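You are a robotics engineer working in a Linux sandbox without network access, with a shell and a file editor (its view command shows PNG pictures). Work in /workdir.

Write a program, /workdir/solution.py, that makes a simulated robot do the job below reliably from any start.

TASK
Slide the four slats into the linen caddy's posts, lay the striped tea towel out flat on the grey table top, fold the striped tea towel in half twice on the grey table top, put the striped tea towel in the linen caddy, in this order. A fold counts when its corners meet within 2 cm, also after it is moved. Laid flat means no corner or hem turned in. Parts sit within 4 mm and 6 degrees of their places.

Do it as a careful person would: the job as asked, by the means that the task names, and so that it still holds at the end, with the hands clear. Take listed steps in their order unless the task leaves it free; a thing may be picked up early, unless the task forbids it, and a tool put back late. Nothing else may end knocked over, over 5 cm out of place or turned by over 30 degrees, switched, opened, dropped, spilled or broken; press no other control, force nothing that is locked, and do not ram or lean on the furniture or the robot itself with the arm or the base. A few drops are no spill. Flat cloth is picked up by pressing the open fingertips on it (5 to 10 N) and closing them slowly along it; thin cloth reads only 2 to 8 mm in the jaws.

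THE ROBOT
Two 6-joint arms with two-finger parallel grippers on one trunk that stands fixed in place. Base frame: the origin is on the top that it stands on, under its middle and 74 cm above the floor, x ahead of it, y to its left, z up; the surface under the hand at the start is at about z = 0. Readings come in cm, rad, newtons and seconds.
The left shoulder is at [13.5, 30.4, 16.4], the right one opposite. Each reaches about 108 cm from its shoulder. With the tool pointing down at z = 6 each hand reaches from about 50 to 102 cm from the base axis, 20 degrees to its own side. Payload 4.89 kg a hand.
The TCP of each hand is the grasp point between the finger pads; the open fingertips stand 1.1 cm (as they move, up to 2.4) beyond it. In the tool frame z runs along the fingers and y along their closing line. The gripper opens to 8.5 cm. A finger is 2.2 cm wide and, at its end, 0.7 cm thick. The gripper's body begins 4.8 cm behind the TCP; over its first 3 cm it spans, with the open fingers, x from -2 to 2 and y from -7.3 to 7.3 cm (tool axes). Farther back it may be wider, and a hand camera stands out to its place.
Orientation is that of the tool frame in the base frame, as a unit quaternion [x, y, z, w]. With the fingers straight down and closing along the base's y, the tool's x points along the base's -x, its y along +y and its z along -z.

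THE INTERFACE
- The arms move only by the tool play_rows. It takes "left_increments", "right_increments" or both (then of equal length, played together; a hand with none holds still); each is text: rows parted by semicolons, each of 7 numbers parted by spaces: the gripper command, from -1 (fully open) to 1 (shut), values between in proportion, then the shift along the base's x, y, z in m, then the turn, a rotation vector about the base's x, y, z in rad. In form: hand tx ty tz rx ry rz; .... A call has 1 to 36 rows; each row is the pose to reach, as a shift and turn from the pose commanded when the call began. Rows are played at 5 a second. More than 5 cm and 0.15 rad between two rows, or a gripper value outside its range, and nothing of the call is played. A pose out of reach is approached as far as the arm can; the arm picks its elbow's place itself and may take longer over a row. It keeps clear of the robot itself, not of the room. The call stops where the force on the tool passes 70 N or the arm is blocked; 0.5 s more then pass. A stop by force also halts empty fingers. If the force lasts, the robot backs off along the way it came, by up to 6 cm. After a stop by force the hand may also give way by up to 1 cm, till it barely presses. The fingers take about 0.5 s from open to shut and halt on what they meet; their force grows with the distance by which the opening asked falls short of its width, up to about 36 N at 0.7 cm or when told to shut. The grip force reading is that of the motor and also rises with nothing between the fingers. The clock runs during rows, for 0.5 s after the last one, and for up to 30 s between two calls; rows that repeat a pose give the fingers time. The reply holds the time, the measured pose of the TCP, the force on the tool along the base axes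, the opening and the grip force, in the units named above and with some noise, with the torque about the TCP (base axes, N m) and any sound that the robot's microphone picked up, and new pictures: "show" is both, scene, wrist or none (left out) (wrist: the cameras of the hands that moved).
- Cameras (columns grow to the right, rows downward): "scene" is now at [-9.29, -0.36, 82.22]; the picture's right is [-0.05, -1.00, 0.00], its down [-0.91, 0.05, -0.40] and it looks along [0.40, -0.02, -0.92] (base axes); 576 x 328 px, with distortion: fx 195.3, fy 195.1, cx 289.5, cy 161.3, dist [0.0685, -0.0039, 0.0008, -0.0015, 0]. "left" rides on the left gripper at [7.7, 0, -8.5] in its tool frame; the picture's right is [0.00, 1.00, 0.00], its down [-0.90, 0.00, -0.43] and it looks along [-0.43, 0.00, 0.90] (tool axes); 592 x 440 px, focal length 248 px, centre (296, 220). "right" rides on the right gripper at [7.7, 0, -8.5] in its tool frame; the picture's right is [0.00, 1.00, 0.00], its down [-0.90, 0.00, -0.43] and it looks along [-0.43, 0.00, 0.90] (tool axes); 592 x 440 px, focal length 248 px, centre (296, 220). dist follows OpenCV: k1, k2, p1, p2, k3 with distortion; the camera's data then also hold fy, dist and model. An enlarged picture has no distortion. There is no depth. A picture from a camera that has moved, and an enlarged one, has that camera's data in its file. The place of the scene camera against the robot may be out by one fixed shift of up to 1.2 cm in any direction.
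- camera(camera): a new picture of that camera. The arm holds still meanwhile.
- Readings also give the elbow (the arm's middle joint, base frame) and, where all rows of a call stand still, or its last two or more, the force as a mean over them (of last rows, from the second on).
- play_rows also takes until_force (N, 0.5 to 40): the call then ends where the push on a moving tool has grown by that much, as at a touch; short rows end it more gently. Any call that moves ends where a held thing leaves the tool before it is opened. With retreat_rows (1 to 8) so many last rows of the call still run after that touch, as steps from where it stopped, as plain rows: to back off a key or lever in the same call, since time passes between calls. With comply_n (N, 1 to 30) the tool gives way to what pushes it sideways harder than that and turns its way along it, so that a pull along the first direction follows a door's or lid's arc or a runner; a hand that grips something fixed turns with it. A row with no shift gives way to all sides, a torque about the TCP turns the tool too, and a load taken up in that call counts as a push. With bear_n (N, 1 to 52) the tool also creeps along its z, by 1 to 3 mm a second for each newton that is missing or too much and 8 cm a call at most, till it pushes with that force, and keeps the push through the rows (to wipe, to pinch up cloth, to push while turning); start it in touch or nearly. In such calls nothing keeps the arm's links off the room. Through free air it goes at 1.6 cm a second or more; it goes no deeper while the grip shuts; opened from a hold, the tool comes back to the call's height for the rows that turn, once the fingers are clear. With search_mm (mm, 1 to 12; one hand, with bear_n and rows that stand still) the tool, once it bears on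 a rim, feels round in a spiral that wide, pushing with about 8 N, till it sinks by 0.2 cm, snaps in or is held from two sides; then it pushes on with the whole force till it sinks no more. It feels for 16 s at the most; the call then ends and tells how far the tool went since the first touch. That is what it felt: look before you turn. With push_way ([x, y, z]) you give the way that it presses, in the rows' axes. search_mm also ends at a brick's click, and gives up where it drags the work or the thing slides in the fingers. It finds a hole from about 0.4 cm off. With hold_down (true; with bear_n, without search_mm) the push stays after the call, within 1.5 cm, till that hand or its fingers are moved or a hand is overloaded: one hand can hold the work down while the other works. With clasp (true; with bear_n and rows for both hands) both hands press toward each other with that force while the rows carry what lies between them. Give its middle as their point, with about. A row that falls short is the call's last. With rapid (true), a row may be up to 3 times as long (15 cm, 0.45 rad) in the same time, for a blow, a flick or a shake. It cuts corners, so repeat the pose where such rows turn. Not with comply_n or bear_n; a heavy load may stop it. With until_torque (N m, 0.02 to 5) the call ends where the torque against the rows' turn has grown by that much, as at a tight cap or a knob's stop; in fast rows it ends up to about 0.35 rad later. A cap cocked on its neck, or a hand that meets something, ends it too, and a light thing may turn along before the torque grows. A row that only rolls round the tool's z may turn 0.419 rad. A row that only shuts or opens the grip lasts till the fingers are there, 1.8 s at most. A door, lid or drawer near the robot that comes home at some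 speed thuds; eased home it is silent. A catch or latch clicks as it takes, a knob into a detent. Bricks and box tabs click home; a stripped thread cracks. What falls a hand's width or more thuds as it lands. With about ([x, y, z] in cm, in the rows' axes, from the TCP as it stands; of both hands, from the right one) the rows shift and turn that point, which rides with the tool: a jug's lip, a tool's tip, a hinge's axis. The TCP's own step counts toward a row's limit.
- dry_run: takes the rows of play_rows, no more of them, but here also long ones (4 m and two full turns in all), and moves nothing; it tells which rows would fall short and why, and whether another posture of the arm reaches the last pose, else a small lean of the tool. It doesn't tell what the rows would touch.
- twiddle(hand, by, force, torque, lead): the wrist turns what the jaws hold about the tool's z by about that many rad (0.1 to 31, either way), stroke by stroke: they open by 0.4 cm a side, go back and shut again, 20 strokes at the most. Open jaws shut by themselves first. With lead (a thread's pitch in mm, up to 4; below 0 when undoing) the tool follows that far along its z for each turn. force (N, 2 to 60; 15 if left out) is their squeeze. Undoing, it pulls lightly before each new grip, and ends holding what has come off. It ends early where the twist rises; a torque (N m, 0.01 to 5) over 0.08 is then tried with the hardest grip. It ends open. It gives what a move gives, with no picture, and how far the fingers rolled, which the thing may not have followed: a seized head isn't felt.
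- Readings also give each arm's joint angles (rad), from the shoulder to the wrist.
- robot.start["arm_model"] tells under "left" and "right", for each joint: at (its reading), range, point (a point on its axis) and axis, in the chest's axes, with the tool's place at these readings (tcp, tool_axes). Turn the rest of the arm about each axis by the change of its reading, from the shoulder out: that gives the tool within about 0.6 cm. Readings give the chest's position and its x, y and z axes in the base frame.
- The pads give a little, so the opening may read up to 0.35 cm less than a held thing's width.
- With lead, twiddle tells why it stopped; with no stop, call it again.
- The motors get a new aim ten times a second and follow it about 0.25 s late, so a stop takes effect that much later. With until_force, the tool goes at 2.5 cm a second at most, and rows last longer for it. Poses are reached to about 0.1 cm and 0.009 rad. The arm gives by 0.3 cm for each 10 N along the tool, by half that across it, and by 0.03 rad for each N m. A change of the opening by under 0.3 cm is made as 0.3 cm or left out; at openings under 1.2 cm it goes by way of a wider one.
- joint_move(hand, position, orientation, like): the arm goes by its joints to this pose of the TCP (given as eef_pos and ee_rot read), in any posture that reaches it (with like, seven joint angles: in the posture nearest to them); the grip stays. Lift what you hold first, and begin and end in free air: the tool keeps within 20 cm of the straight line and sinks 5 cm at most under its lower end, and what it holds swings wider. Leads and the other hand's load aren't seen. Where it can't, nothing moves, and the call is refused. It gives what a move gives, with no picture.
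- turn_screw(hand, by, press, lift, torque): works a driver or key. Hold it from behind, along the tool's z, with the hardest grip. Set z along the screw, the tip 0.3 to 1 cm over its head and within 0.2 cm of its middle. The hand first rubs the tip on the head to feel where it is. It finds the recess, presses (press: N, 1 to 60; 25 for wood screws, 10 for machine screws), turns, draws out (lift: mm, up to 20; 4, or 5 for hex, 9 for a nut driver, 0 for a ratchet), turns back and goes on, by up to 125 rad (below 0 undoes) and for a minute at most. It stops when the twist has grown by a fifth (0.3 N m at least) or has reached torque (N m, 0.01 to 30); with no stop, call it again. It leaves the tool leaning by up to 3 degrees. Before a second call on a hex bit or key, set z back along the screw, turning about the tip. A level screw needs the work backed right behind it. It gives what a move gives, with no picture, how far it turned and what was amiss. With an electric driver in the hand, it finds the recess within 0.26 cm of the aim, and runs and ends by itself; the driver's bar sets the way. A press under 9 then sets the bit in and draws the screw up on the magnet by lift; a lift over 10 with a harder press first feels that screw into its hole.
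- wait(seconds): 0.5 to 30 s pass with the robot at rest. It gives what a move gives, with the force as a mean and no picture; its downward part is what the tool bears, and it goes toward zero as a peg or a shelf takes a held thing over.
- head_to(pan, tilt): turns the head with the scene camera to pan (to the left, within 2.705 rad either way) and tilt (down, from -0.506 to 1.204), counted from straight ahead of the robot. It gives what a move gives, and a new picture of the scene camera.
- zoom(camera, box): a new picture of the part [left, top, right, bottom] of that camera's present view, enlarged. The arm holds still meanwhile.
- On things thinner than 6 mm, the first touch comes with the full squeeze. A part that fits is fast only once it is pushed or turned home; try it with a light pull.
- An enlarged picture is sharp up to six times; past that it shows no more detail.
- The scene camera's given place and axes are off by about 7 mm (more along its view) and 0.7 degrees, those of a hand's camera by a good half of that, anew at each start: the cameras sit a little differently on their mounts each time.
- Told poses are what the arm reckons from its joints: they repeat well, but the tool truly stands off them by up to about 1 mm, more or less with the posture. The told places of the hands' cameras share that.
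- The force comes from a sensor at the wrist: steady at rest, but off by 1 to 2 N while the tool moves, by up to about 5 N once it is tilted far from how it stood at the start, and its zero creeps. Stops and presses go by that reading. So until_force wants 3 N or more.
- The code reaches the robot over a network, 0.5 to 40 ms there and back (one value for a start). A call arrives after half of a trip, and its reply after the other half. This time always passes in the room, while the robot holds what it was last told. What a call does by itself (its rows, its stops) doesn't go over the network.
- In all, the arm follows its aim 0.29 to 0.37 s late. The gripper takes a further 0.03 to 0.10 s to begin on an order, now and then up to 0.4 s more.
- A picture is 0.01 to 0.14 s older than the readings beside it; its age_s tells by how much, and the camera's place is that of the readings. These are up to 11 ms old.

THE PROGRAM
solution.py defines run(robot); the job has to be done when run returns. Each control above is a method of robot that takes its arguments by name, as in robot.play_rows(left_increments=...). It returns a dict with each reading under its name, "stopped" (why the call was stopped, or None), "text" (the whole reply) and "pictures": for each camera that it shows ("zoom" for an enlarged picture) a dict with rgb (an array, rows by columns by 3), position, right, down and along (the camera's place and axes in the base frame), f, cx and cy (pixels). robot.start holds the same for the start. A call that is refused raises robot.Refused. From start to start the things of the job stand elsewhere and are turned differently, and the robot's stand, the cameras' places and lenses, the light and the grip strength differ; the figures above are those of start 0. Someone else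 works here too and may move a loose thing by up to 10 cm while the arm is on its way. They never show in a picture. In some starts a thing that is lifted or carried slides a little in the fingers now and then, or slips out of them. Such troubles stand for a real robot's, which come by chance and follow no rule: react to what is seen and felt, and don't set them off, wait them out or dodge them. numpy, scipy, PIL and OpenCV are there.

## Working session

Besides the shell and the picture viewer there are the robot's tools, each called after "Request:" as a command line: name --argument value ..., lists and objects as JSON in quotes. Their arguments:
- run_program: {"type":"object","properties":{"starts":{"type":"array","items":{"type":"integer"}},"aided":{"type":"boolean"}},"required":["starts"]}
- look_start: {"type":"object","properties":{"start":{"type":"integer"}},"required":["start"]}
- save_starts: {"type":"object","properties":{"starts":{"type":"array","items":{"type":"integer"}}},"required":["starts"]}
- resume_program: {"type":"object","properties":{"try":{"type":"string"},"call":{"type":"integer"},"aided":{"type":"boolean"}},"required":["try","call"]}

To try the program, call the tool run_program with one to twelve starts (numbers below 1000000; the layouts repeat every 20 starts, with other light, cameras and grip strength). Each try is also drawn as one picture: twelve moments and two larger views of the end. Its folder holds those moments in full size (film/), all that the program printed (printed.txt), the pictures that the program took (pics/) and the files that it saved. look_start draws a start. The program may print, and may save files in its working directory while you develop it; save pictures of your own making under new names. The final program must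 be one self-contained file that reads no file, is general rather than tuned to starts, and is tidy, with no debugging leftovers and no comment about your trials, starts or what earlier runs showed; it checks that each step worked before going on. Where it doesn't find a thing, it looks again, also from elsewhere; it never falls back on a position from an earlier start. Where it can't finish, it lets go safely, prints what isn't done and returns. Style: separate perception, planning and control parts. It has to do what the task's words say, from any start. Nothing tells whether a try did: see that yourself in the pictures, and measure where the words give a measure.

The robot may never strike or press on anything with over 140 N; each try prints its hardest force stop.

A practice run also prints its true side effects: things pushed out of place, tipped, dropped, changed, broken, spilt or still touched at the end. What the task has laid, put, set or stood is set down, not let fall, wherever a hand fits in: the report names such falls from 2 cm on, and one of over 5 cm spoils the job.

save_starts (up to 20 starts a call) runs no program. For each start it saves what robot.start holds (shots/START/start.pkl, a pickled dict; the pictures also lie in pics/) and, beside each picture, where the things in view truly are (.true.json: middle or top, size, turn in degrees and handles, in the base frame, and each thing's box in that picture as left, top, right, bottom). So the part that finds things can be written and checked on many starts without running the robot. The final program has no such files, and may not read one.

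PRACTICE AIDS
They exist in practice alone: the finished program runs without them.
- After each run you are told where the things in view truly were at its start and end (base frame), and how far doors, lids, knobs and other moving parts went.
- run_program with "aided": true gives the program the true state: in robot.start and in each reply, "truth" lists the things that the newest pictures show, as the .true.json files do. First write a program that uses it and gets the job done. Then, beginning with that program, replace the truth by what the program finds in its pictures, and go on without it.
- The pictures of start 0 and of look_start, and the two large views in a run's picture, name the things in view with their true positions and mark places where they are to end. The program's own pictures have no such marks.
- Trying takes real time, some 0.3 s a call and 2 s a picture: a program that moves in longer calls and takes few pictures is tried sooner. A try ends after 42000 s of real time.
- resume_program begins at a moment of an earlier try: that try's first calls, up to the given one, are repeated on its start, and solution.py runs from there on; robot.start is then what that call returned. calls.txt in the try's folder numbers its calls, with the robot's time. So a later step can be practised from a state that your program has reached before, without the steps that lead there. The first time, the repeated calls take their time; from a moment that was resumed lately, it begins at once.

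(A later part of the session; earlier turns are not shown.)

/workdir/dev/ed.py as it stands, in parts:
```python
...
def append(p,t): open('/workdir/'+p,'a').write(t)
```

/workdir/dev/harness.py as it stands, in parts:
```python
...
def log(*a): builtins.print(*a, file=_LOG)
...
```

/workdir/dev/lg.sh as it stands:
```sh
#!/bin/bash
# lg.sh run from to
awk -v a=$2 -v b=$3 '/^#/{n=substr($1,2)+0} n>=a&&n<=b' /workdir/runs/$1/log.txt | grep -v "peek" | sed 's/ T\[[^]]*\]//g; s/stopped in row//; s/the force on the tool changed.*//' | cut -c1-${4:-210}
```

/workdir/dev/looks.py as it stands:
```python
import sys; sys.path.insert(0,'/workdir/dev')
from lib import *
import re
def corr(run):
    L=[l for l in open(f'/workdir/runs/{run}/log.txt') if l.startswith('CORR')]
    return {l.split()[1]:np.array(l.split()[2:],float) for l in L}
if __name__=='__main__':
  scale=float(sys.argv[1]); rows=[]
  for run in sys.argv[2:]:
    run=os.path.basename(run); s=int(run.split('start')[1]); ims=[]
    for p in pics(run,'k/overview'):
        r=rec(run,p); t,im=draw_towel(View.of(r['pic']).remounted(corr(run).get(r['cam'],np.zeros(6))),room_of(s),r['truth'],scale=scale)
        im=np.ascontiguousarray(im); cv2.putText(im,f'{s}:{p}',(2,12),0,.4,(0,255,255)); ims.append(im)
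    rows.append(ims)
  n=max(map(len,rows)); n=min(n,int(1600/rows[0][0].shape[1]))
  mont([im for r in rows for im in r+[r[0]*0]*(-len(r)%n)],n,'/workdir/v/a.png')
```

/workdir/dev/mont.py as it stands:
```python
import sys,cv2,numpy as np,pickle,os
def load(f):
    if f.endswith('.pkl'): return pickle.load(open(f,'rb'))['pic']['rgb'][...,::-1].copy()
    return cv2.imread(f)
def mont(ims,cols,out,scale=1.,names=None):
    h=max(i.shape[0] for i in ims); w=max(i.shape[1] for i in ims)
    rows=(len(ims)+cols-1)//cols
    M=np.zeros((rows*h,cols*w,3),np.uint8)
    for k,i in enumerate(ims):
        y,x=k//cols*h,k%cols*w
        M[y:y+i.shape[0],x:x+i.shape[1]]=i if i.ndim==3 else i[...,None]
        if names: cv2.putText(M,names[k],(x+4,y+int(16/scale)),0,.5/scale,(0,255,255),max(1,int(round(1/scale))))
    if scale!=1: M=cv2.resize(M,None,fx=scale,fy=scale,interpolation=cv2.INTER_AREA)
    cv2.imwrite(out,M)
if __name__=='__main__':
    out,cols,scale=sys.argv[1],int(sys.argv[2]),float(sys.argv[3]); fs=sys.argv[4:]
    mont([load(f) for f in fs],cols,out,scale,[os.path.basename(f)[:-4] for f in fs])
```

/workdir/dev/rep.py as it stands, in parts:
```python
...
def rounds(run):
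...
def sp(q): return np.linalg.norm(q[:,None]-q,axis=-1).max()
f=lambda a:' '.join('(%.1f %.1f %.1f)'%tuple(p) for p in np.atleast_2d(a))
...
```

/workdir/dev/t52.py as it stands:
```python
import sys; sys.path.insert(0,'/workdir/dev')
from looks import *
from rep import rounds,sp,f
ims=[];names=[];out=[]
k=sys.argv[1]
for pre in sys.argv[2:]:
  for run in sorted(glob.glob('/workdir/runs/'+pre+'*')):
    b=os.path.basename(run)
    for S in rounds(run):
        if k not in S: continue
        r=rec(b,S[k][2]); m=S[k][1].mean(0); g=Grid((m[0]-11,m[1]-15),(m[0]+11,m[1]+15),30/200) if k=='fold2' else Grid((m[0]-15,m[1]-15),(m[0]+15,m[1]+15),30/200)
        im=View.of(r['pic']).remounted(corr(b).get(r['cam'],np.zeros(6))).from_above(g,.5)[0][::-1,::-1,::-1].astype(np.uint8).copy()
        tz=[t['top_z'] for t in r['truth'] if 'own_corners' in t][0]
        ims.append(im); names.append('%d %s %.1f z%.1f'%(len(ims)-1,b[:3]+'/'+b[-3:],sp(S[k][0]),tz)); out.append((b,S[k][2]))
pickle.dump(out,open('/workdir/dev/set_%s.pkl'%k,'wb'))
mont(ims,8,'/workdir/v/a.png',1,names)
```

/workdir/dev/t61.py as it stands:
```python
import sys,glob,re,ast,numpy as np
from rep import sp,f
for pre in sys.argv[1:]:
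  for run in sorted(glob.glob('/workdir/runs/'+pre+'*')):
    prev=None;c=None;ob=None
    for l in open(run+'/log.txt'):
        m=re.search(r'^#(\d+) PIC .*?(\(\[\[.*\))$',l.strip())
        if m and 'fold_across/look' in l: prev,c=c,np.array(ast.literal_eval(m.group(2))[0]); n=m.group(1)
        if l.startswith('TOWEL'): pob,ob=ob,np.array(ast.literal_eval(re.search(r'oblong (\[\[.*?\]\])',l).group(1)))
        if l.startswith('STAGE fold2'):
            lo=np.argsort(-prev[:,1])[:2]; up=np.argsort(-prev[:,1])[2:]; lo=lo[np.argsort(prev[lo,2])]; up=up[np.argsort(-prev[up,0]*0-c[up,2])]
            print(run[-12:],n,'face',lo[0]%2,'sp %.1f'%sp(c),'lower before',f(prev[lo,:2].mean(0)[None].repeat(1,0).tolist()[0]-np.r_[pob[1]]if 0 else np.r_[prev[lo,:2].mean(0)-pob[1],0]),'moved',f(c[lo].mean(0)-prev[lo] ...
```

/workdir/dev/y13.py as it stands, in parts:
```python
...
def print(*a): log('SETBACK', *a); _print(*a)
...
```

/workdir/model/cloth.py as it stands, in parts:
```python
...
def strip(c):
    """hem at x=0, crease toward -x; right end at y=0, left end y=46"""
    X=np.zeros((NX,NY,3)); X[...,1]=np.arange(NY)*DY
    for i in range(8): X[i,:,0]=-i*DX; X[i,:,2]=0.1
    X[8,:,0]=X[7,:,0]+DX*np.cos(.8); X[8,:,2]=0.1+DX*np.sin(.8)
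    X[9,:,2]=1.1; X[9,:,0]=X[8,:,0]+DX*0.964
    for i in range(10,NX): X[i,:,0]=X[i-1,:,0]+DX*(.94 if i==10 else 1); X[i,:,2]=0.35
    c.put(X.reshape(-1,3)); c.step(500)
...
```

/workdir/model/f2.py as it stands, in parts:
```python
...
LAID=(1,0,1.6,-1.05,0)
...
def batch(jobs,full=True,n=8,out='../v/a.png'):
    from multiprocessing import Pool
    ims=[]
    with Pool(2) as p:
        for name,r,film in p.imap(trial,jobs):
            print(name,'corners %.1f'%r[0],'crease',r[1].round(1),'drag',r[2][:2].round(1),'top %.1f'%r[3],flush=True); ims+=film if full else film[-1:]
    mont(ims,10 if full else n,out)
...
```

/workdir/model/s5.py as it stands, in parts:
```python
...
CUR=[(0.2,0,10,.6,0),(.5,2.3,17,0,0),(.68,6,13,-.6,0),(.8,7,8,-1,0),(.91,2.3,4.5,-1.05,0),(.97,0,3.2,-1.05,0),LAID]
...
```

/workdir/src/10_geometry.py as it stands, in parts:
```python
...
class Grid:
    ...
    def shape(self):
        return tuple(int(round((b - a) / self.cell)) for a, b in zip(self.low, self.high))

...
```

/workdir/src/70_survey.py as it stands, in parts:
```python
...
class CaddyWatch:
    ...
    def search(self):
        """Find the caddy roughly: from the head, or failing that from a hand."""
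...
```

```bash
cd /workdir/dev; python3 seq.py 087 | cut -c1-700; python3 t61.py 087; cat > t63.py <<'EOF'
import sys,glob,re,ast,numpy as np,collections
R=collections.defaultdict(list)
for pre in sys.argv[1:]:
  for run in sorted(glob.glob('/workdir/runs/'+pre+'*')):
    c=None; pend=[]; rim={}
    for l in open(run+'/log.txt'):
        m=re.search(r'^#(\d+) PIC .*?(\(\[\[.*\))$',l.strip())
        if m: c=np.array(ast.literal_eval(m.group(2))[0]); n=int(m.group(1))
        w=l.split()
        if l.startswith('GRAB'):
            i=int(np.argmin(np.linalg.norm(c[:,:2]-np.array(w[5:7],float),axis=1)))
            if w[2]=='again': pend[-1][4]='MISS'
            else: pend.append([w[1][0],w[2],float(w[3]),i,w[4],n])
        if l.startswith('SETBACK'):
            for p in pend: R[p[1],p[2]>=.5].append('%s%s:%.1f/%s>SB'%(run[-2:],p[0],p[2],p[4]))
            pend=[]
        if l.startswith('TOWEL'):
            a=float(re.search(r'area ([\d.]+)',l).group(1))
            for p in pend: R[p[1],p[2]>=.5].append('%s%s:%.1f/%s>%.1f%s'%(run[-2:],p[0],p[2],p[4],c[p[3],2],'' if a>.93 else '(a%.2f)'%a))
            pend=[]
for k in sorted(R): print(k,*R[k])
EOF
python3 t63.py 087; grep -h "RIMH.*far" ../runs/087*/log.txt | sort | awk '{printf "%s/%s ", $2,$3}'; echo; grep -h "RIMH.*near" ../runs/087*/log.txt | sort | awk '{printf "%s/%s ", $2,$3}'
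```

```text
202 t=623.0 [0.21] UP [0.43] [0.89] HEM [#93 flat z1.2,1.1] HEM [#129 flat z0.1,1.2] HEM [#167 flat z1.2,1.1] HEM [#212 flat z1.0,1.3] F1 [0.52] F2 [0.49] F2 [0.48] F2 [0.48] F2 [0.27] STOW [0.30]
203 t=1073.5 [0.22] UP [0.42] [0.58] HEM [#100 flat z1.1,1.2] HEM [#135 flat z1.1,1.8] HEM [#180 flat z1.1,1.2] HEM [#217 flat z1.1,1.8] HEM [#252 flat z1.2,1.1] F1 [0.53] F2 [0.50] F2 [0.50] F2 [0.50] F2 [0.28] STOW SB:Setback: the towel has not come !8.48/0.57 [0.16] UP [0.45] [0.52] [0.40] [0.59] HEM [#453 a1.01 m1.5 u1.2 z0.1,0.1] HEM [#485 flat z1.3,0.1] HEM
204 t=983.4 [0.21] UP [0.43] [0.39] HEM [0.44] UP [0.57] [0.59] HEM [#158 flat z1.2,1.3] HEM [#190 a1.01 m1.5 u1.2 z0.1,1.2] HEM [#226 flat z1.0,1.3] UP [0.48] [0.57] [0.40] [0.60] HEM [0.55] HEM [0.64] HEM [#373 a1.00 m2.1 u1.8 z0.4,0.7] UP [0.39]
205 t=1119.0 [0.22] UP [0.36] [0.57] HEM [#98 a0.97 m3.8 u2.4 z2.9,0.8] HEM [#136 flat z1.2,1.4] HEM [#173 flat z1.3,1.1] HEM SB:Setback: stopped in row 27 (left !0.0/0.23 [#208 flat z1.5,1.8] UP [0.40] [0.57] HEM [#264 a0.92 m3.1 u2.9 z2.2,0.1] HEM [#287 flat z0.1,0.1] HEM [#332 flat z0.1,1.4] HEM [#371 a1.01 m1.4 u1.1 z0.1,0.1] HEM [#406 flat z1.0,1.3] HEM [#445 flat z0.9,0.1] HEM [#486 flat z1.0,1.2] HEM [#533 flat z1.0,0.9] HEM
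206 t=941.4 [0.21] UP [0.41] [0.57] HEM [0.90] HEM [#115 flat z1.2,1.3] HEM [#134 a1.01 m3.2 u2.0 z0.1,0.8] UP [0.53] [0.54] [0.39] [0.59] [0.43] [#239 a0.93 m4.2 u1.6 z0.4,1.7] HEM [0.90] HEM [#281 flat z1.1,1.9] F1 [0.53] F2 [0.49] F2 [0.48] F2 [0.49] F2 [0.27] STOW [0.30]
207 t=1050.2 [0.22] UP [0.43] [0.53] HEM [0.89] HEM [#116 flat z1.1,1.3] HEM SB:Setback: stopped in row 1 (left !0.0 [#135 flat z1.1,1.3] UP [0.44] [0.61] HEM [#198 flat z0.1,1.5] HEM [#232 flat z0.2,2.1] HEM [#263 a1.01 m2.6 u1.7 z1.8,1.9] HEM [#298 flat z0.2,2.1] HEM [#330 a1.02 m0.8 u1.9 z2.3,1.3] UP [0.49] [0.62] [0.42] [0.58] [0.42] [0.58] HEM
208 t=637.4 [0.21] UP [0.45] [0.84] HEM [#94 flat z0.1,1.2] HEM [#126 flat z0.1,1.0] HEM [#165 flat z0.1,0.4] HEM [#201 flat z1.1,1.5] F1 [0.53] F2 [0.50] F2 [0.50] F2 [0.49] F2 [0.28] STOW [0.29]
209 t=776.5 [0.21] UP [0.50] [0.57] HEM [#93 a0.99 m2.3 u1.6 z0.1,1.1] HEM [#134 flat z1.1,1.4] HEM [#173 flat z0.4,1.2] HEM [#213 flat z1.2,1.2] HEM [#247 flat z0.3,1.2] HEM [#289 flat z1.1,1.2] F1 [0.52] F2 [0.49] F2 [0.49] F2 [0.47] F2 [0.27] STOW [0.26]
210 t=702.1 [0.21] UP [0.40] [0.57] HEM [#95 a0.92 m3.9 u2.4 z1.6,1.0] HEM [#119 flat z1.2,1.4] HEM [#159 flat z1.4,1.1] HEM [#196 flat z1.2,1.3] HEM [#242 flat z1.4,1.1] F1 [0.53] F2 [0.50] F2 [0.49] F2 [0.49] F2 [0.27] STOW [0.27]
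211 t=777.8 [0.21] UP [0.40] [0.56] HEM [#99 flat z1.3,0.9] HEM [#141 flat z1.2,1.4] HEM [#185 flat z1.2,1.0] HEM [#222 flat z1.2,1.3] HEM [#254 flat z1.2,1.0] F1 [0.53] F2 [0.50] F2 [0.50] F2 [0.50] F2 [0.28] STOW [0.25]
212 t=1087.3 [0.21] UP [0.52] [0.81] HEM [#92 flat z0.1,1.1] HEM [#128 flat z0.1,1.2] HEM [#162 flat z0.5,1.2] HEM [#183 a0.91 m4.4 u1.2 z0.2,1.6] HEM [#207 flat z0.2,1.2] HEM [#227 a0.93 m4.9 u3.3 z0.7,1.3] UP [0.39] [0.58] HEM [#292 flat z0.8,0.9] HEM [#332 flat z0.1,1.2] HEM [#376 flat z0.3,0.9] HEM [#418 a1.02 m1.3 u1.3 z0.9,1.1] HEM [#439 a0.93 m5.0 u1.9 z0.4,0.5] HEM
213 t=689.4 [0.21] UP [0.48] [0.88] HEM [#93 flat z1.3,1.1] HEM [#127 flat z0.1,1.2] HEM [#170 flat z1.3,1.2] HEM [#208 flat z1.0,1.2] HEM [#239 flat z1.2,1.2] F1 [0.53] F2 [0.50] F2 [0.50] F2 [0.50] F2 [0.27] STOW [0.29]
087_start202 273 face 1 sp 1.2 lower before (-0.1 0.1 0.0) moved (0.2 -0.1 0.0) upper (-0.5 -0.6 0.9) (-0.9 -0.3 0.6)
087_start203 311 face 0 sp 1.8 lower before (-0.1 -0.1 0.0) moved (-0.1 0.0 0.0) upper (-0.9 -1.0 1.3) (-1.1 -0.6 0.6)
087_start206 340 face 1 sp 2.0 lower before (-1.0 -0.2 0.0) moved (0.3 0.4 -0.9) upper (-1.5 0.9 1.4) (0.0 -0.4 1.3)
087_start208 263 face 1 sp 1.0 lower before (-0.7 0.0 0.0) moved (0.0 0.0 -0.6) upper (-0.2 -0.6 0.8) (-0.3 -0.9 0.7)
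087_start209 349 face 1 sp 1.4 lower before (-0.5 0.0 0.0) moved (0.1 -0.3 -0.4) upper (0.2 -0.4 1.3) (-0.2 -0.4 0.4)
087_start210 304 face 0 sp 1.4 lower before (0.0 -0.1 0.0) moved (-1.2 -4.5 0.0) upper (-1.3 -5.5 1.1) (-1.3 -5.0 0.7)
087_start211 313 face 0 sp 1.3 lower before (-0.2 -0.1 0.0) moved (0.1 0.0 0.0) upper (-0.4 -0.8 1.0) (-0.6 -0.8 0.5)
087_start213 300 face 0 sp 1.1 lower before (-0.3 -0.2 0.0) moved (0.1 -0.3 0.0) upper (-0.3 -1.1 0.9) (-0.5 -0.7 0.5)
('S0', False) 02l:0.1/MISS>1.0 03r:0.1/0.19>1.8 03l:0.2/MISS>1.1 03r:0.1/MISS>1.2 03l:0.1/MISS>1.1 04r:0.1/0.2>1.3 05r:0.2/MISS>1.4 05r:0.1/MISS>1.1 05r:0.1/0.23>SB 09l:0.1/MISS>1.1 09r:0.1/MISS>1.2 09l:0.1/MISS>1.2 10l:0.2/MISS>1.4 11r:0.1/MISS>1.4 11l:0.1/MISS>1.2 11l:0.1/MISS>1.2 12r:0.1/MISS>1.2 12r:0.1/0.17>1.2 13r:0.1/MISS>1.2 13l:0.1/MISS>1.0
('S0', True) 02l:1.1/0.2>0.1 04l:0.9/0.17>0.1 05l:0.6/0.21>0.1 05r:0.7/MISS>0.9 08l:1.2/MISS>0.1 12l:0.8/0.17>0.1 12l:1.2/0.12>0.5 12l:1.3/0.17>0.1
('S1', False) 02r:0.1/MISS>1.2 02r:0.1/MISS>1.1 02r:0.1/MISS>1.3 04l:0.1/MISS>1.0 05l:0.1/0.12>SB 07l:0.1/0.15>0.2 07l:0.1/0.15>1.8 08r:0.1/0.16>1.0 08r:0.1/0.16>0.4 09r:0.1/MISS>1.4 10r:0.1/MISS>1.1 10l:0.1/MISS>1.2 10r:0.1/0.22>1.3 10r:0.1/MISS>1.1 11l:0.1/MISS>1.2 11r:0.1/MISS>1.0 13l:0.1/MISS>1.3
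('S1', True) 03l:1.2/0.24>1.3 03r:0.9/0.16>0.1 05r:1.1/0.16>0.1 05r:0.7/0.21>0.1 08l:0.7/0.16>0.1 09l:0.5/0.13>0.4 09l:0.7/0.16>0.3 13l:0.9/0.16>0.1
('std', False) 02l:0.3/0.25>1.2 03l:0.2/0.24>1.1 03r:0.1/0.24>1.8 03l:0.1/0.27>1.2 03r:0.1/0.27>1.1 04r:0.1/0.2>1.2 05l:0.1/0.28>1.2 05l:0.2/0.28>1.3 05l:0.1/0.21>0.1 05r:0.2/0.32>1.4 05l:0.1/0.32>1.0 05r:0.1/1.13>1.3 05l:0.3/0.21>0.9 05l:0.1/0.32>1.0 05r:0.1/0.28>1.2 05l:0.1/0.21>1.0 07r:0.1/0.24>2.1 07r:0.1/0.24>1.9 07l:0.2/0.24>0.2 07r:0.1/0.27>2.1 07l:0.1/0.27>2.3 07r:0.1/0.21>1.3 08l:0.4/0.24>1.1 08r:0.1/0.29>1.5 09r:0.1/0.23>1.2 09r:0.1/0.23>1.2 09l:0.1/0.23>1.1 09r:0.1/0.23>1.2 10l:0.1/0.33>1.4 11r:0.1/0.27>1.3 11l:0.1/0.23>1.2 11r:0.1/0.27>1.0 12r:0.1/0.29>1.2 12l:0.1/0.23>0.3 12r:0.1/0.23>0.9 12l:0.3/0.23>0.9 12r:0.1/0.2>1.1 13r:0.1/0.23>1.2 13r:0.1/0.23>1.2 13l:0.1/0.23>1.2 13r:0.1/0.23>1.2
0.1/-0.07 0.1/-0.14 0.1/-0.14 0.1/-0.15 0.1/-0.15 0.1/-0.2 0.1/-0.2 0.1/-0.2 0.1/-0.2 0.1/-0.21 0.1/-0.21 0.1/-0.21 0.1/-0.21 0.1/-0.21 0.1/-0.21 0.1/-0.21 0.1/-0.21 0.1/-0.21 0.1/-0.22 0.1/-0.22 0.1/-0.27 0.1/-0.28 0.1/-0.28 0.1/-0.28 0.1/-0.28 0.1/-0.28 0.1/-0.28 0.1/-0.28 0.1/-0.28 0.1/-0.28 0.1/-0.28 0.1/-0.29 0.1/-0.34 0.1/-0.35 0.1/-0.4 0.1/-0.41 0.1/-0.42 0.1/-0.43 0.1/-0.44 0.1/-0.5 0.1/0.0 0.1/0.0 0.1/0.0 0.1/0.0 0.1/0.0 0.1/0.07 0.1/0.07 0.1/0.27 0.1/0.27 0.1/0.41 0.1/0.58 0.1/0.59 0.1/0.65 0.1/0.67 0.1/0.71 0.1/1.08 0.1/1.34 0.1/2.84 0.1/2.85 0.1/3.02 0.1/3.17 0.1/3.19 0.1/3.19 0.1/3.19 0.1/3.2 0.1/3.28 0.1/3.36 0.1/3.37 0.1/3.54 0.1/3.58 0.2/-0.21 0.2/-0.28 0.2/0.0 0.2/0.07 0.2/0.51 0.2/3.25 0.2/3.29 0.3/-0.07 0.3/0.07 0.3/3.15 0.4/0.06 0.5/-0.22 0.6/1.73 0.7/-0.07 0.7/-0.28 0.7/0.13 0.7/0.15 0.8/0.21 0.9/0.54 0.9/0.68 0.9/3.56 1.0/3.79 1.1/0.21 1.1/3.4 1.2/-0.14 1.2/3.1 1.2/3.38 1.3/0.61 
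0.1/-0.2 0.1/0.07 0.1/0.14 0.1/0.28 0.1/0.56 0.3/-0.43 0.3/0.48 0.8/0.49 0.9/0.2 0.9/0.27 0.9/0.4 0.9/1.01 1.0/0.07 1.0/0.52 1.0/0.53 1.0/0.79 1.0/0.88 1.1/0.8 1.1/0.85 1.1/0.91 1.1/1.04 1.1/1.09 1.2/0.14 1.2/0.91 1.2/0.95 1.2/1.0 1.2/1.0 1.2/1.01 1.2/1.01 1.2/1.04 1.3/0.97 1.3/1.14 1.4/1.05 1.4/1.14 1.5/0.88 1.9/1.0 
```

```bash
cd /workdir/dev && python3 t52.py fold2 087 && cp ../v/a.png ../v/b.png && python3 t52.py stowed 087 && python3 -c "
import cv2,numpy as np
a=cv2.imread('/workdir/v/b.png');b=cv2.imread('/workdir/v/a.png');w=max(a.shape[1],b.shape[1])
cv2.imwrite('/workdir/v/a.png',np.vstack([np.pad(x,((0,0),(0,w-x.shape[1]),(0,0))) for x in (a,b)]))"
```

```text
(no output)
```

View /workdir/v/a.png

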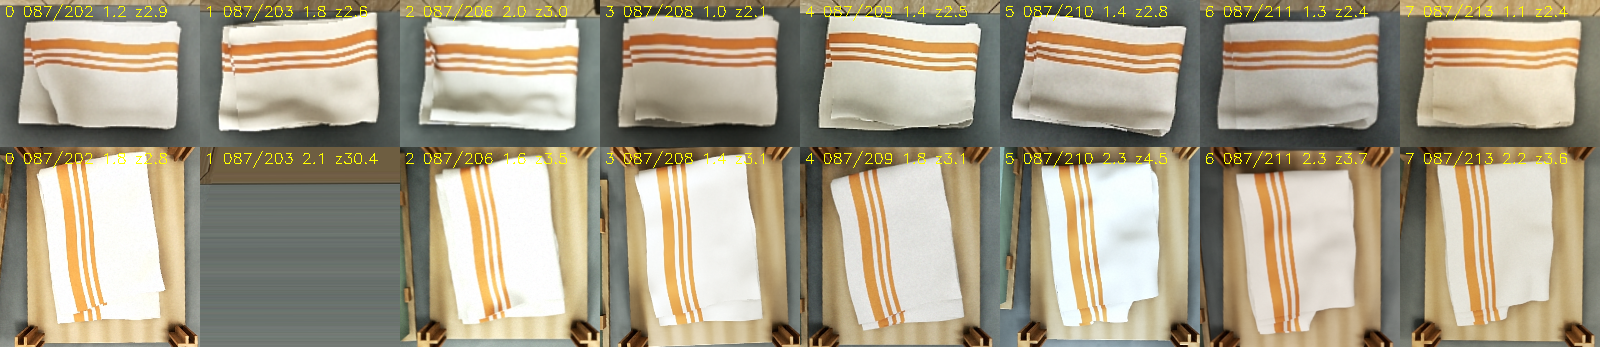

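```bash
cd /workdir/model && cat f2.py | head -90; cat s5.py | head -30; cd ../dev; cat > t64.py <<'EOF'
import sys,glob,numpy as np
from rep import rounds,sp,f
for pre in sys.argv[1:]:
  for run in sorted(glob.glob('/workdir/runs/'+pre+'*')):
    for S in rounds(run):
        if 'fold2' not in S: continue
        i=S['i']; q=S['fold2'][0][i]; o='%s f%d t %.1f %s'%(run[14:17]+run[-3:],i[0]%2,sp(q),f((q[[0,3,2]]-q[1])[:,[1,0,2]]))
        if 'stowed' in S: q=S['stowed'][0][i]; o+='  c %.1f %s'%(sp(q),f((q[[0,3,2]]-q[1])*[-1,1,1]))
        print(o)
EOF
python3 t64.py 073 075 087
```

```text
from cloth import *
from scipy.ndimage import uniform_filter1d
import sys; sys.path.insert(0,'../dev')
from mont import mont
def pose(h): return np.array(h[:3]),R.from_euler('ZYX',[h[5] if len(h)>5 else 0,h[4],h[3]])
def run(c,ways,step=2.2,film=None):
    rows=[np.array(ways[0],float)]
    for a,b in zip(ways,ways[1:]):
        a,b=np.array(a,float),np.array(b,float); n=max(int(np.ceil(max(np.linalg.norm((b-a)[:3]),32*np.linalg.norm((b-a)[3:]))/step))+1,1)
        n=min(n,max(3,int(np.linalg.norm((b-a)[:3])/step)+3)); rows+=[a+(b-a)*(k+1)/n for k in range(n)]
    rows=np.array(rows+[rows[-1]]*2); t=np.arange(0,len(rows)-1,0.05); Q=np.column_stack([np.interp(t,np.arange(len(rows)),r) for r in rows.T]); Q=uniform_filter1d(Q,25,axis=0,mode='nearest')
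    marks=set(np.linspace(0,len(Q)-1,7).astype(int)[1:])
    for k,q in enumerate(Q):
        c.step(5,pose(q))
        if film is not None and k in marks: film.append(draw(c,'end',size=(170,170),s=6,org=(-8,30)))
def fold(c,col,arch,film=None,step=2.2):
    x=-(col+.5)*DX; h0=[x,DY,0.25,1.3,0,0]
    pin=[i*NY+j for i in (col,col+1,NX-1-col,NX-2-col) for j in (0,1)]
    loc=np.array([[(.5 if i in(col,NX-1-col) else -.5)*DX,(-.1 if i<7 else .1),(1-j)*DY] for i in (col,col+1,NX-1-col,NX-2-col) for j in (0,1)])
    c.grip(pin,pose(h0),loc); y1=L-DY-0.1
    ways=[h0,[x,DY,0.9,1.3,0,0]]+[[x-a[1],DY+a[0]*(y1-DY),a[2],a[3],a[4],a[5] if len(a)>5 else 0] for a in arch]
    run(c,ways,step,film); c.release(); c.step(400)
    X=c.X.reshape(NX,NY,3); cs=X[[0,0,-1,-1],[0,-1,0,-1]]
    return np.linalg.norm(cs[:,None]-cs,axis=-1).max(),X[7,0]-X[7,-1],X[0,-1]-[0,L,0],X[...,2].max()
LAID=(1,0,1.6,-1.05,0)
def old(b,early=0,inset=0): return [(0.2,0,10,.6,0),(.5,.3*inset,18.5,0,-early*b),(.7,.6*inset,15,-.9,-(1+early)*b/2),(.85,inset,11,-1.25,-b),(.96,.8*inset,6,-1.15,0),LAID]
_S={}
def trial(a):
    name,par,col,arch=a; key=str(par)
    if key not in _S: c=Cloth(**par); strip(c); _S[key]=(c,c.state())
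    c,st=_S[key]; c.restore(st); film=[]; r=fold(c,col,arch,film); top=draw(c,size=(190,170),s=6,org=(-8,34))
    cv2.putText(top,name,(2,12),0,.4,(0,255,255)); return name,r,film[2:]+[top]
def batch(jobs,full=True,n=8,out='../v/a.png'):
    from multiprocessing import Pool
    ims=[]
    with Pool(2) as p:
        for name,r,film in p.imap(trial,jobs):
            print(name,'corners %.1f'%r[0],'crease',r[1].round(1),'drag',r[2][:2].round(1),'top %.1f'%r[3],flush=True); ims+=film if full else film[-1:]
    mont(ims,10 if full else n,out)
if __name__=='__main__':
    batch([(f'k{k*1e5:.0f} f{f} b{b}',dict(k=k,flip=f),2,old(b)) for k in (2e-5,4e-5,8e-5) for f in (0,1) for b in (0,.6)])
from f2 import *
CUR=[(0.2,0,10,.6,0),(.5,2.3,17,0,0),(.68,6,13,-.6,0),(.8,7,8,-1,0),(.91,2.3,4.5,-1.05,0),(.97,0,3.2,-1.05,0),LAID]
if __name__=='__main__':
    batch([(f'k{k*1e5:.0f} f{f} mu{mu}',dict(k=k,flip=f,mu=mu,mut=1.),c,CUR) for k,mu in ((2e-5,2),(3e-5,2),(4.5e-5,1.5)) for f in (0,1,2) for c in (1,)],full=False,n=9)
073172 f1 t 1.0 (-0.2 0.4 0.0) (-0.4 -0.2 0.2) (-0.5 -0.5 0.4)  c 1.5 (-0.1 0.3 0.1) (-0.5 -0.3 0.3) (-1.2 -0.6 0.4)
073172 f1 t 1.4 (-0.7 -0.3 0.2) (0.5 -1.0 0.2) (0.3 -0.4 0.2)  c 1.4 (-0.7 -0.5 0.1) (-0.1 -1.4 0.2) (-0.6 -0.7 0.2)
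073173 f1 t 1.2 (-0.2 -0.2 0.2) (1.0 0.0 0.3) (0.8 -0.1 0.5)  c 0.9 (-0.3 -0.3 0.2) (0.6 -0.4 0.4) (-0.1 -0.5 0.6)
073174 f1 t 1.0 (-0.5 -0.4 0.4) (-0.4 0.0 0.6) (-0.5 -0.2 0.8)  c 1.3 (-0.3 -0.3 0.4) (-0.4 -0.3 0.6) (-1.1 -0.3 0.6)
073176 f1 t 0.5 (-0.1 0.1 0.1) (0.2 -0.2 0.2) (-0.2 -0.3 0.3)  c 1.4 (-0.3 -0.2 0.1) (-0.4 -0.6 0.3) (-1.2 -0.5 0.5)
073176 f1 t 0.8 (0.3 0.4 0.2) (0.6 0.0 0.3) (0.7 0.0 0.4)  c 0.8 (0.1 0.3 0.2) (0.3 -0.4 0.3) (-0.1 -0.4 0.5)
073177 f1 t 1.4 (-0.3 -0.3 0.2) (0.9 -0.3 0.3) (0.9 0.4 0.5)  c 1.0 (-0.5 -0.4 0.2) (0.5 -0.6 0.4) (0.1 0.1 0.5)
073178 f0 t 1.9 (0.1 -0.2 0.1) (1.4 -1.0 0.3) (1.6 -0.1 1.0)  c 1.6 (-0.1 -0.2 0.2) (0.8 -1.2 0.4) (1.0 -0.7 1.0)
073179 f1 t 0.6 (0.1 -0.1 0.1) (0.1 -0.1 0.3) (0.0 -0.3 0.5)  c 1.0 (-0.4 -0.1 0.2) (-0.5 -0.2 0.4) (-0.9 0.1 0.5)
073180 f1 t 1.0 (-0.2 -0.1 0.2) (-0.4 -0.4 0.3) (-0.7 -0.6 0.5)  c 1.6 (-0.1 -0.3 0.2) (-0.7 -0.6 0.4) (-1.4 -0.6 0.5)
073180 f1 t 0.8 (-0.3 -0.4 0.2) (-0.1 -0.7 0.3) (-0.4 -0.2 0.2)  c 1.1 (-0.5 -0.5 0.2) (-0.6 -0.9 0.3) (-1.0 -0.2 0.3)
073187 f1 t 0.6 (-0.1 -0.4 0.2) (0.2 0.0 0.4) (0.2 -0.1 0.6)  c 0.8 (-0.4 -0.4 0.1) (-0.3 -0.1 0.3) (-0.6 -0.3 0.5)
075190 f1 t 1.6 (-0.1 0.1 0.1) (1.0 -0.3 0.1) (1.5 0.3 0.2)
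075191 f0 t 1.7 (0.0 0.1 0.1) (1.0 0.3 0.4) (1.1 0.9 0.9)
075193 f1 t 1.1 (-0.1 0.0 0.2) (0.9 0.4 0.4) (0.6 0.2 0.5)  c 0.8 (-0.1 -0.3 0.2) (0.6 -0.1 0.4) (-0.1 -0.2 0.5)
075194 f1 t 0.6 (-0.1 -0.1 0.2) (0.3 -0.3 0.3) (0.0 -0.3 0.5)  c 0.8 (-0.3 -0.2 0.2) (-0.0 -0.5 0.3) (-0.6 -0.4 0.4)
075195 f0 t 2.4 (0.4 0.1 0.1) (0.7 0.9 0.4) (2.2 -0.1 1.0)
075196 f0 t 1.5 (0.2 0.3 0.2) (0.6 0.8 0.4) (1.0 0.8 0.7)
075197 f1 t 2.0 (-1.1 0.6 1.0) (0.4 -0.5 0.4) (-0.3 -0.6 0.5)  c 1.7 (-1.1 1.1 0.8) (-0.5 -0.4 0.7) (-1.6 0.0 0.7)
075198 f0 t 2.2 (-0.3 0.1 0.1) (1.7 -0.9 0.0) (1.7 -0.1 0.7)
075198 f0 t 2.1 (0.4 0.0 0.1) (0.5 0.8 0.4) (0.9 1.5 1.1)
075199 f1 t 0.7 (0.0 -0.3 0.2) (0.3 0.0 0.4) (0.3 -0.2 0.6)  c 0.7 (-0.1 -0.4 0.1) (-0.1 -0.3 0.3) (-0.2 -0.4 0.5)
075201 f0 t 1.0 (-0.4 0.0 0.1) (-0.9 -0.3 0.3) (0.0 0.1 0.4)  c 1.3 (-0.5 -0.1 0.1) (-1.3 -0.3 0.2) (-0.8 -0.2 0.4)
087202 f0 t 1.2 (0.0 -0.1 0.2) (-0.3 -1.0 0.5) (-0.6 -0.6 0.8)  c 1.8 (-0.2 -0.1 0.2) (-1.1 -0.9 0.6) (-1.5 -0.6 0.8)
087203 f1 t 1.8 (-0.4 -0.2 0.2) (-0.7 -1.0 0.5) (-1.1 -0.8 1.2)  c 2.1 (1.7 0.0 0.3) (1.2 0.2 0.0) (1.8 0.4 -1.1)
087206 f0 t 2.0 (0.6 0.5 0.3) (-0.2 1.0 1.0) (1.1 -0.5 1.1)  c 1.6 (0.2 0.1 0.2) (-0.6 0.7 0.9) (-0.2 -0.8 0.7)
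087208 f0 t 1.0 (0.1 0.1 0.2) (-0.9 0.4 0.3) (-0.6 0.5 0.4)  c 1.4 (-0.0 -0.1 0.1) (-1.3 0.5 0.1) (-1.2 0.5 0.2)
087209 f0 t 1.4 (-0.1 0.0 0.2) (-0.2 0.2 0.3) (-0.2 0.6 1.2)  c 1.8 (-0.6 0.0 0.2) (-0.9 0.1 0.5) (-1.2 0.4 1.3)
087210 f1 t 1.4 (-0.2 -0.1 0.2) (-0.5 -0.2 0.6) (-1.0 -0.2 1.0)  c 2.3 (-0.3 -0.3 0.2) (-1.4 -0.2 0.5) (-2.2 0.2 0.8)
087211 f1 t 1.3 (-0.2 -0.2 0.2) (-0.8 -0.6 0.4) (-0.8 -0.4 0.9)  c 2.3 (-0.4 0.2 0.1) (-1.3 0.1 0.5) (-2.1 0.3 0.8)
087213 f1 t 1.1 (-0.2 -0.2 0.2) (-0.3 -0.4 0.4) (-0.7 -0.2 0.8)  c 2.2 (-0.5 -0.1 0.2) (-1.2 -0.1 0.4) (-2.1 0.2 0.6)
```

```bash
cd /workdir/model && cat > s6.py <<'EOF'
from s5 import *
def P(*rows): return [(p,n,z,t,b,y) for p,n,z,t,y,b in rows]
HEAD=P((0.04,0.7,4.0,0.84,0.12,-0.31),(0.16,3.2,7.5,0.0,0.45,-0.45),(0.35,7.0,12.4,-0.3,0.57,-0.43))
PAGE=HEAD+P((0.59,9.0,13.6,-0.64,0.56,-0.28),(0.81,8.6,9.4,-0.97,0.46,-0.14),(0.94,4.0,5.2,-1.05,0.19,-0.05),(0.97,0,3.2,-1.05,0,0))+[LAID]
MIX=HEAD+P((0.52,6.0,16,-0.4,0.3,-0.25),(.68,6,13,-.6,0.1,-0.1))+CUR[3:]
if __name__=='__main__':
    batch([(f'{n} k{k*1e5:.0f} f{f}',dict(k=k,flip=f,mu=mu,mut=1.),1,A) for n,A in (('cur',CUR),('page',PAGE),('mix',MIX)) for k,mu in ((2e-5,2),(3e-5,2),(4.5e-5,1.5)) for f in (0,1,2)],full=False,n=9)
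EOF
time python3 s6.py
```

```text
cur k2 f0 corners 1.6 crease [-0.3 -1.3  0.5] drag [0.3 0.4] top 2.1
cur k2 f1 corners 4.4 crease [ 0.7 -1.5  1.2] drag [0.  0.5] top 4.2
cur k2 f2 corners 1.5 crease [ 11.  -11.7   0.5] drag [-0.1  0.4] top 4.1
cur k3 f0 corners 1.7 crease [-0.2 -1.4  1.6] drag [0.1 0.5] top 2.0
cur k3 f1 corners 1.6 crease [ 0.1 -1.4  1.1] drag [0.1 0.5] top 2.0
cur k3 f2 corners 1.5 crease [ 11.  -11.7   0.5] drag [-0.   0.4] top 3.9
cur k4 f0 corners 1.7 crease [ 0.2 -1.   1.6] drag [0.1 0.4] top 2.2
cur k4 f1 corners 1.5 crease [ 0.2 -1.1  1.1] drag [0.1 0.4] top 2.2
cur k4 f2 corners 1.2 crease [ 10.9 -11.6   0.5] drag [-0.   0.3] top 4.0
page k2 f0 corners 1.8 crease [-0.5 -1.7  0.7] drag [0.4 0.5] top 1.9
page k2 f1 corners 1.3 crease [-0.6 -1.8  1. ] drag [0.3 0.3] top 3.7
page k2 f2 corners 1.1 crease [ 6.4 -8.9  1.2] drag [0.1 0.3] top 4.1
page k3 f0 corners 1.9 crease [-0.5 -1.7  1.1] drag [0.3 0.5] top 1.9
page k3 f1 corners 1.3 crease [-0.8 -1.9  0.4] drag [0.3 0.2] top 3.8
page k3 f2 corners 1.1 crease [ 3.6 -8.3  0.1] drag [0.2 0.3] top 4.0
page k4 f0 corners 1.7 crease [-0.3 -1.4  0.6] drag [0.2 0.4] top 1.9
page k4 f1 corners 1.2 crease [-0.1 -1.3  1.4] drag [0.2 0.3] top 2.1
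page k4 f2 corners 1.1 crease [ 1.4 -6.3  0.3] drag [0.1 0.3] top 3.8
mix k2 f0 corners 1.5 crease [-0.2 -1.4  1.5] drag [0.3 0.5] top 2.1
mix k2 f1 corners 0.9 crease [ 1.  -4.6  0.1] drag [0.2 0.2] top 3.6
mix k2 f2 corners 4.8 crease [ 4.5 -9.9  0. ] drag [0.1 0.3] top 3.7
mix k3 f0 corners 1.6 crease [-0.  -1.4  1.8] drag [0.2 0.5] top 2.1
mix k3 f1 corners 2.1 crease [-0.  -2.1  1. ] drag [0.2 0.5] top 4.1
mix k3 f2 corners 5.0 crease [  7.3 -10.6   0.3] drag [0.2 0.3] top 3.9
mix k4 f0 corners 1.6 crease [ 0.1 -1.   1.5] drag [0.1 0.4] top 2.2
mix k4 f1 corners 1.3 crease [ 0.  -1.1  1. ] drag [0.2 0.2] top 2.1
mix k4 f2 corners 1.3 crease [  7.7 -10.6   0.3] drag [0.1 0.3] top 4.0
real	2m24.608s
user	4m36.502s
sys	0m0.222s
```

View /workdir/v/a.png

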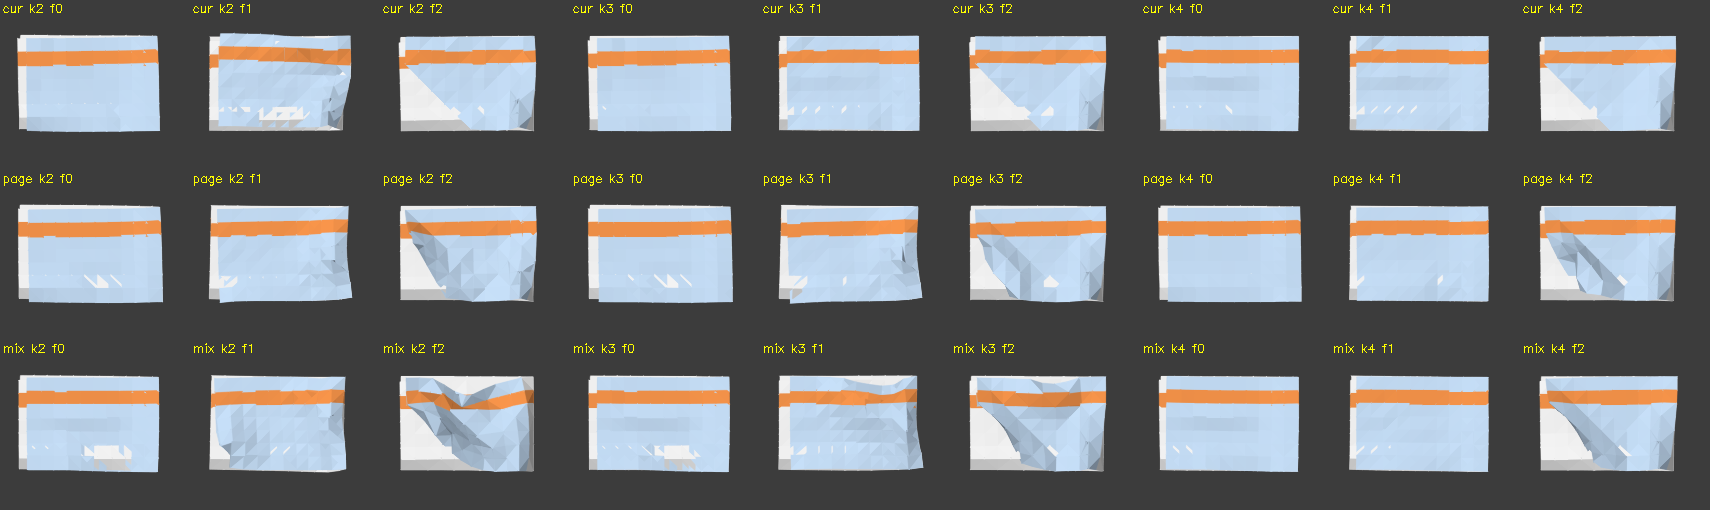

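```bash
cd /workdir/dev && bash lg.sh 087_start203 312 342 190 | grep -v "^  >"; cat t53.py | head -30
```

```text
#312 PIC right o/put_away/keep_trying/attempt/stripes_show/look ([[63.4, -27.7, 0.6], [63.6, -28.1, 1.3], [64.4, -27.0, 0.1], [64.2, -27.4, 0.3]], 0.27, 2.6)
#313 t=629.7 p_trying/attempt/stow/slide/travel/move/complete | r [58.24, -33.81, 3.86] y93.7 F[-1.1, -0.2, -0.2] op7.53 
#314 t=632.0 t_away/keep_trying/attempt/stow/slide/touch/push | r [58.33, -33.82, 1.9] y93.7 F[-1.5, -0.4, 1.6] op7.56 STOP  9 (right hand): 
#315 t=639.9 go/put_away/keep_trying/attempt/stow/slide | r [51.01, -56.0, 1.77] y-28.1 F[-2.5, 1.5, 5.0] op7.64 
#316 t=644.3 go/put_away/keep_trying/attempt/stow/slide | r [47.29, -67.33, 1.82] y-90.1 F[-0.1, 1.2, 3.0] op7.59 
#317 t=648.7 empt/stow/measure/view_from/travel/move/complete | l [51.57, 7.93, 31.71] y0.1 F[-0.3, 0.0, -1.1] op8.48 | r [48.04, -42.1, 29.83] y-0.2 F[-1.5, -0.7, -1.1] op7.56 
#318 t=649.7 /keep_trying/attempt/stow/measure/view_from/rest | l [51.58, 7.97, 31.72] y0.1 F[-0.4, 0.0, -1.4] op8.48 | r [48.04, -42.1, 29.8] y-0.2 F[-1.4, -0.8, -1.1] op7.56 
#319 PIC left /keep_trying/attempt/stow/measure/view_from/look ([[42.1, -73.2, 0.5], [41.7, -72.8, 1.0], [41.1, -72.6, -2.1], [41.2, -73.1, -1.0]], 0.28, 2.6)
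#320 t=653.2 ing/attempt/stow/stand_back/travel/move/complete | l [47.89, 53.97, 30.01] y-0.0 F[-0.7, -1.0, -1.2] op8.48 | r [48.05, -42.09, 29.81] y-0.2 F[-1.4, -0.7, -1.2] op7.56 
#321 t=656.4 p_trying/attempt/stow/scoop/travel/move/complete | r [43.68, -80.6, 12.59] y-0.0 F[-2.6, 0.7, -0.6] op5.97 
#322 t=659.4 way/keep_trying/attempt/stow/scoop/lead/complete | r [43.71, -72.93, 0.26] y-0.1 F[-2.6, -0.6, -1.6] op5.97 
#323 t=660.8 go/put_away/keep_trying/attempt/stow/scoop | r [43.69, -73.63, 0.82] y-0.2 F[-2.9, 1.0, -1.2] op2.4 
#324 t=666.4 go/put_away/keep_trying/attempt/stow/scoop/grip | r [43.69, -73.59, 0.84] y-0.2 F[-3.0, 1.6, 1.1] op0.65 
#325 t=671.9 way/keep_trying/attempt/stow/carry/lead/complete | r [43.72, -56.93, 31.23] y-0.2 F[-0.8, 0.1, -1.6] op0.43 
#326 t=677.5 way/keep_trying/attempt/stow/carry/lead/complete | r [61.8, 5.29, 31.06] y-90.9 F[-1.0, -0.5, 0.1] op0.43 
#327 t=682.3 way/keep_trying/attempt/stow/carry/lead/complete | r [48.71, 11.82, 9.97] y-91.3 F[-0.1, -0.5, 1.0] op0.43 
#328 t=685.3 way/keep_trying/attempt/stow/carry/lead/complete | r [37.97, 12.93, 5.5] y-91.5 F[0.2, -1.0, 0.2] op0.43 
#329 t=686.3 go/put_away/keep_trying/attempt/stow/grip | r [37.96, 12.95, 5.49] y-91.3 F[0.1, -0.6, 0.3] op1.84 
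#330 t=690.1 /put_away/keep_trying/attempt/stow/lead/complete | r [36.94, 12.92, 13.28] y-91.1 F[-1.2, -0.1, -1.9] op1.84 
#331 t=692.3 _trying/attempt/stow/smooth/travel/move/complete | r [40.43, 12.23, 4.28] y-91.1 F[-0.4, -0.3, 0.2] op0.49 
#332 t=694.3 ay/keep_trying/attempt/stow/smooth/move/complete | r [37.68, 15.08, 4.32] y-91.1 F[-1.0, 0.3, 0.2] op0.57 
#333 t=695.4 keep_trying/attempt/stow/smooth/press/touch/push | r [37.73, 15.1, 4.13] y-91.1 F[-0.6, -0.3, 1.4] op0.57 STOP  3 (right hand): 
#334 t=696.6 p_trying/attempt/stow/smooth/press/move/complete | r [37.62, 15.14, 12.99] y-91.1 F[-1.4, -0.2, -1.8] op0.57 
#335 t=700.7 nto_caddy/measure/view_from/travel/move/complete | l [51.52, 7.96, 31.75] y0.2 F[-0.2, -0.6, -1.0] op8.48 | r [48.0, -42.06, 29.96] y-0.2 F[-1.4, 0.0, -1.6] op0.57 
#336 t=701.7 empt/stow/look_into_caddy/measure/view_from/rest | l [51.53, 7.99, 31.76] y0.2 F[-0.5, -0.4, -1.2] op8.48 | r [48.0, -42.03, 29.97] y-0.2 F[-1.5, 0.1, -1.8] op0.57 
#337 PIC left empt/stow/look_into_caddy/measure/view_from/look ([[46.6, -42.0, 30.1], [46.0, -41.8, 29.0], [47.8, -42.2, 30.1], [46.1, -42.2, 30.4]], 0.08, 30.4)
STAGE stowed 337
SETBACK Setback: the towel has not come to lie folded in the caddy
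#338 t=703.0 go/put_away/keep_trying/let_go/grip | l [51.53, 7.99, 31.76] y0.2 F[-0.2, -0.2, -0.8] op3.59 
#339 t=706.4 put_away/keep_trying/let_go/travel/move/complete | l [47.91, 53.92, 29.99] y0.1 F[0.0, 0.1, -1.8] op3.59 
#340 t=707.4 go/put_away/keep_trying/let_go/grip | r [48.0, -42.03, 29.97] y-0.2 F[-1.4, 0.1, -0.9] op3.65 
#341 t=708.2 put_away/keep_trying/let_go/travel/move/complete | r [48.0, -42.03, 29.97] y-0.2 F[-1.5, 0.2, -1.1] op3.65 
TEST {}
#342 t=710.3 /fetch/look/overview/glance/travel/move/complete | l [47.92, 53.9, 29.99] y0.1 F[-0.3, 0.3, -1.8] op8.53 | r [45.24, -33.1, 44.51] y-0.2 F[-1.5, -0.1, -1.2] op8.53 
import sys; sys.path.insert(0,'/workdir/dev')
from looks import *
ims=[];names=[]
def room_from(b):
    L=open(f'/workdir/runs/{b}/log.txt').read()
    m=re.findall(r'find_room Room\(([-\d.]+), ([-\d.]+)',L)[-1]; w=[l for l in L.split('\n') if l.startswith('CADDY')][-1].split()
    return Room(float(m[0]),float(m[1]),caddy_body(Pose(np.array(w[1:4],float),spin(float(w[4])))))
if __name__=='__main__':
 for k,(b,n) in enumerate(pickle.load(open('set_fold2.pkl','rb'))):
    r=rec(b,n); v=View.of(r['pic']).remounted(corr(b)[r['cam']]); t=Towel.on_table(v,room_from(b)); c=t.oblong()
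    c0=np.array([x['own_corners'] for x in r['truth'] if 'own_corners' in x][0]); s=np.linalg.norm(c0[:,None]-c0,axis=-1).max()
    al=unit(c[FAR_RIGHT]-c[FAR_LEFT]); ac=-left_of(al); depths=np.arange(-1,12,0.15)
    lines=(c[FAR_LEFT]+np.arange(1.5,20,0.5)[:,None]*al)[:,None]+depths[:,None]*ac
    o=TOWEL_MAP.sample(t.stripes,lines)>0.5; inn=TOWEL_MAP.sample(t.cells,lines)>0.5
    first=depths[o.argmax(1)]; last=depths[::-1][o[:,::-1].argmax(1)]; rim=depths[inn.argmax(1)]
    rgb,seen=v.from_above(TOWEL_MAP,0.5); red=np.log(cv2.GaussianBlur(rgb.mean(-1),(0,0),2.0)+12); sl=np.hypot(*np.gradient(red))/0.15
    X,Y,_=np.moveaxis(TOWEL_MAP.points(0.),-1,0)
    zone=grown(t.cells,-2.0)&~grown(t.stripes,1.2)&(X<c[FAR_LEFT][0]-6)&(Y>c[FAR_LEFT][1]-12)
    print(k,b[:3],b[-3:],'true %.1f'%s,'size',t.size().round(1),'un %.1f'%t.unevenness(),'band %.1f %.1f'%((last-first).min(),np.median(last-first)),'hem %.1f %.1f'%((first-rim)[:6].mean(),np.median(first-rim)),'slope %.2f %.2f'%(np.percentile(sl[zone],95),sl[zone].max()),'orange %.2f'%(o.sum(1).min()*.15))
```

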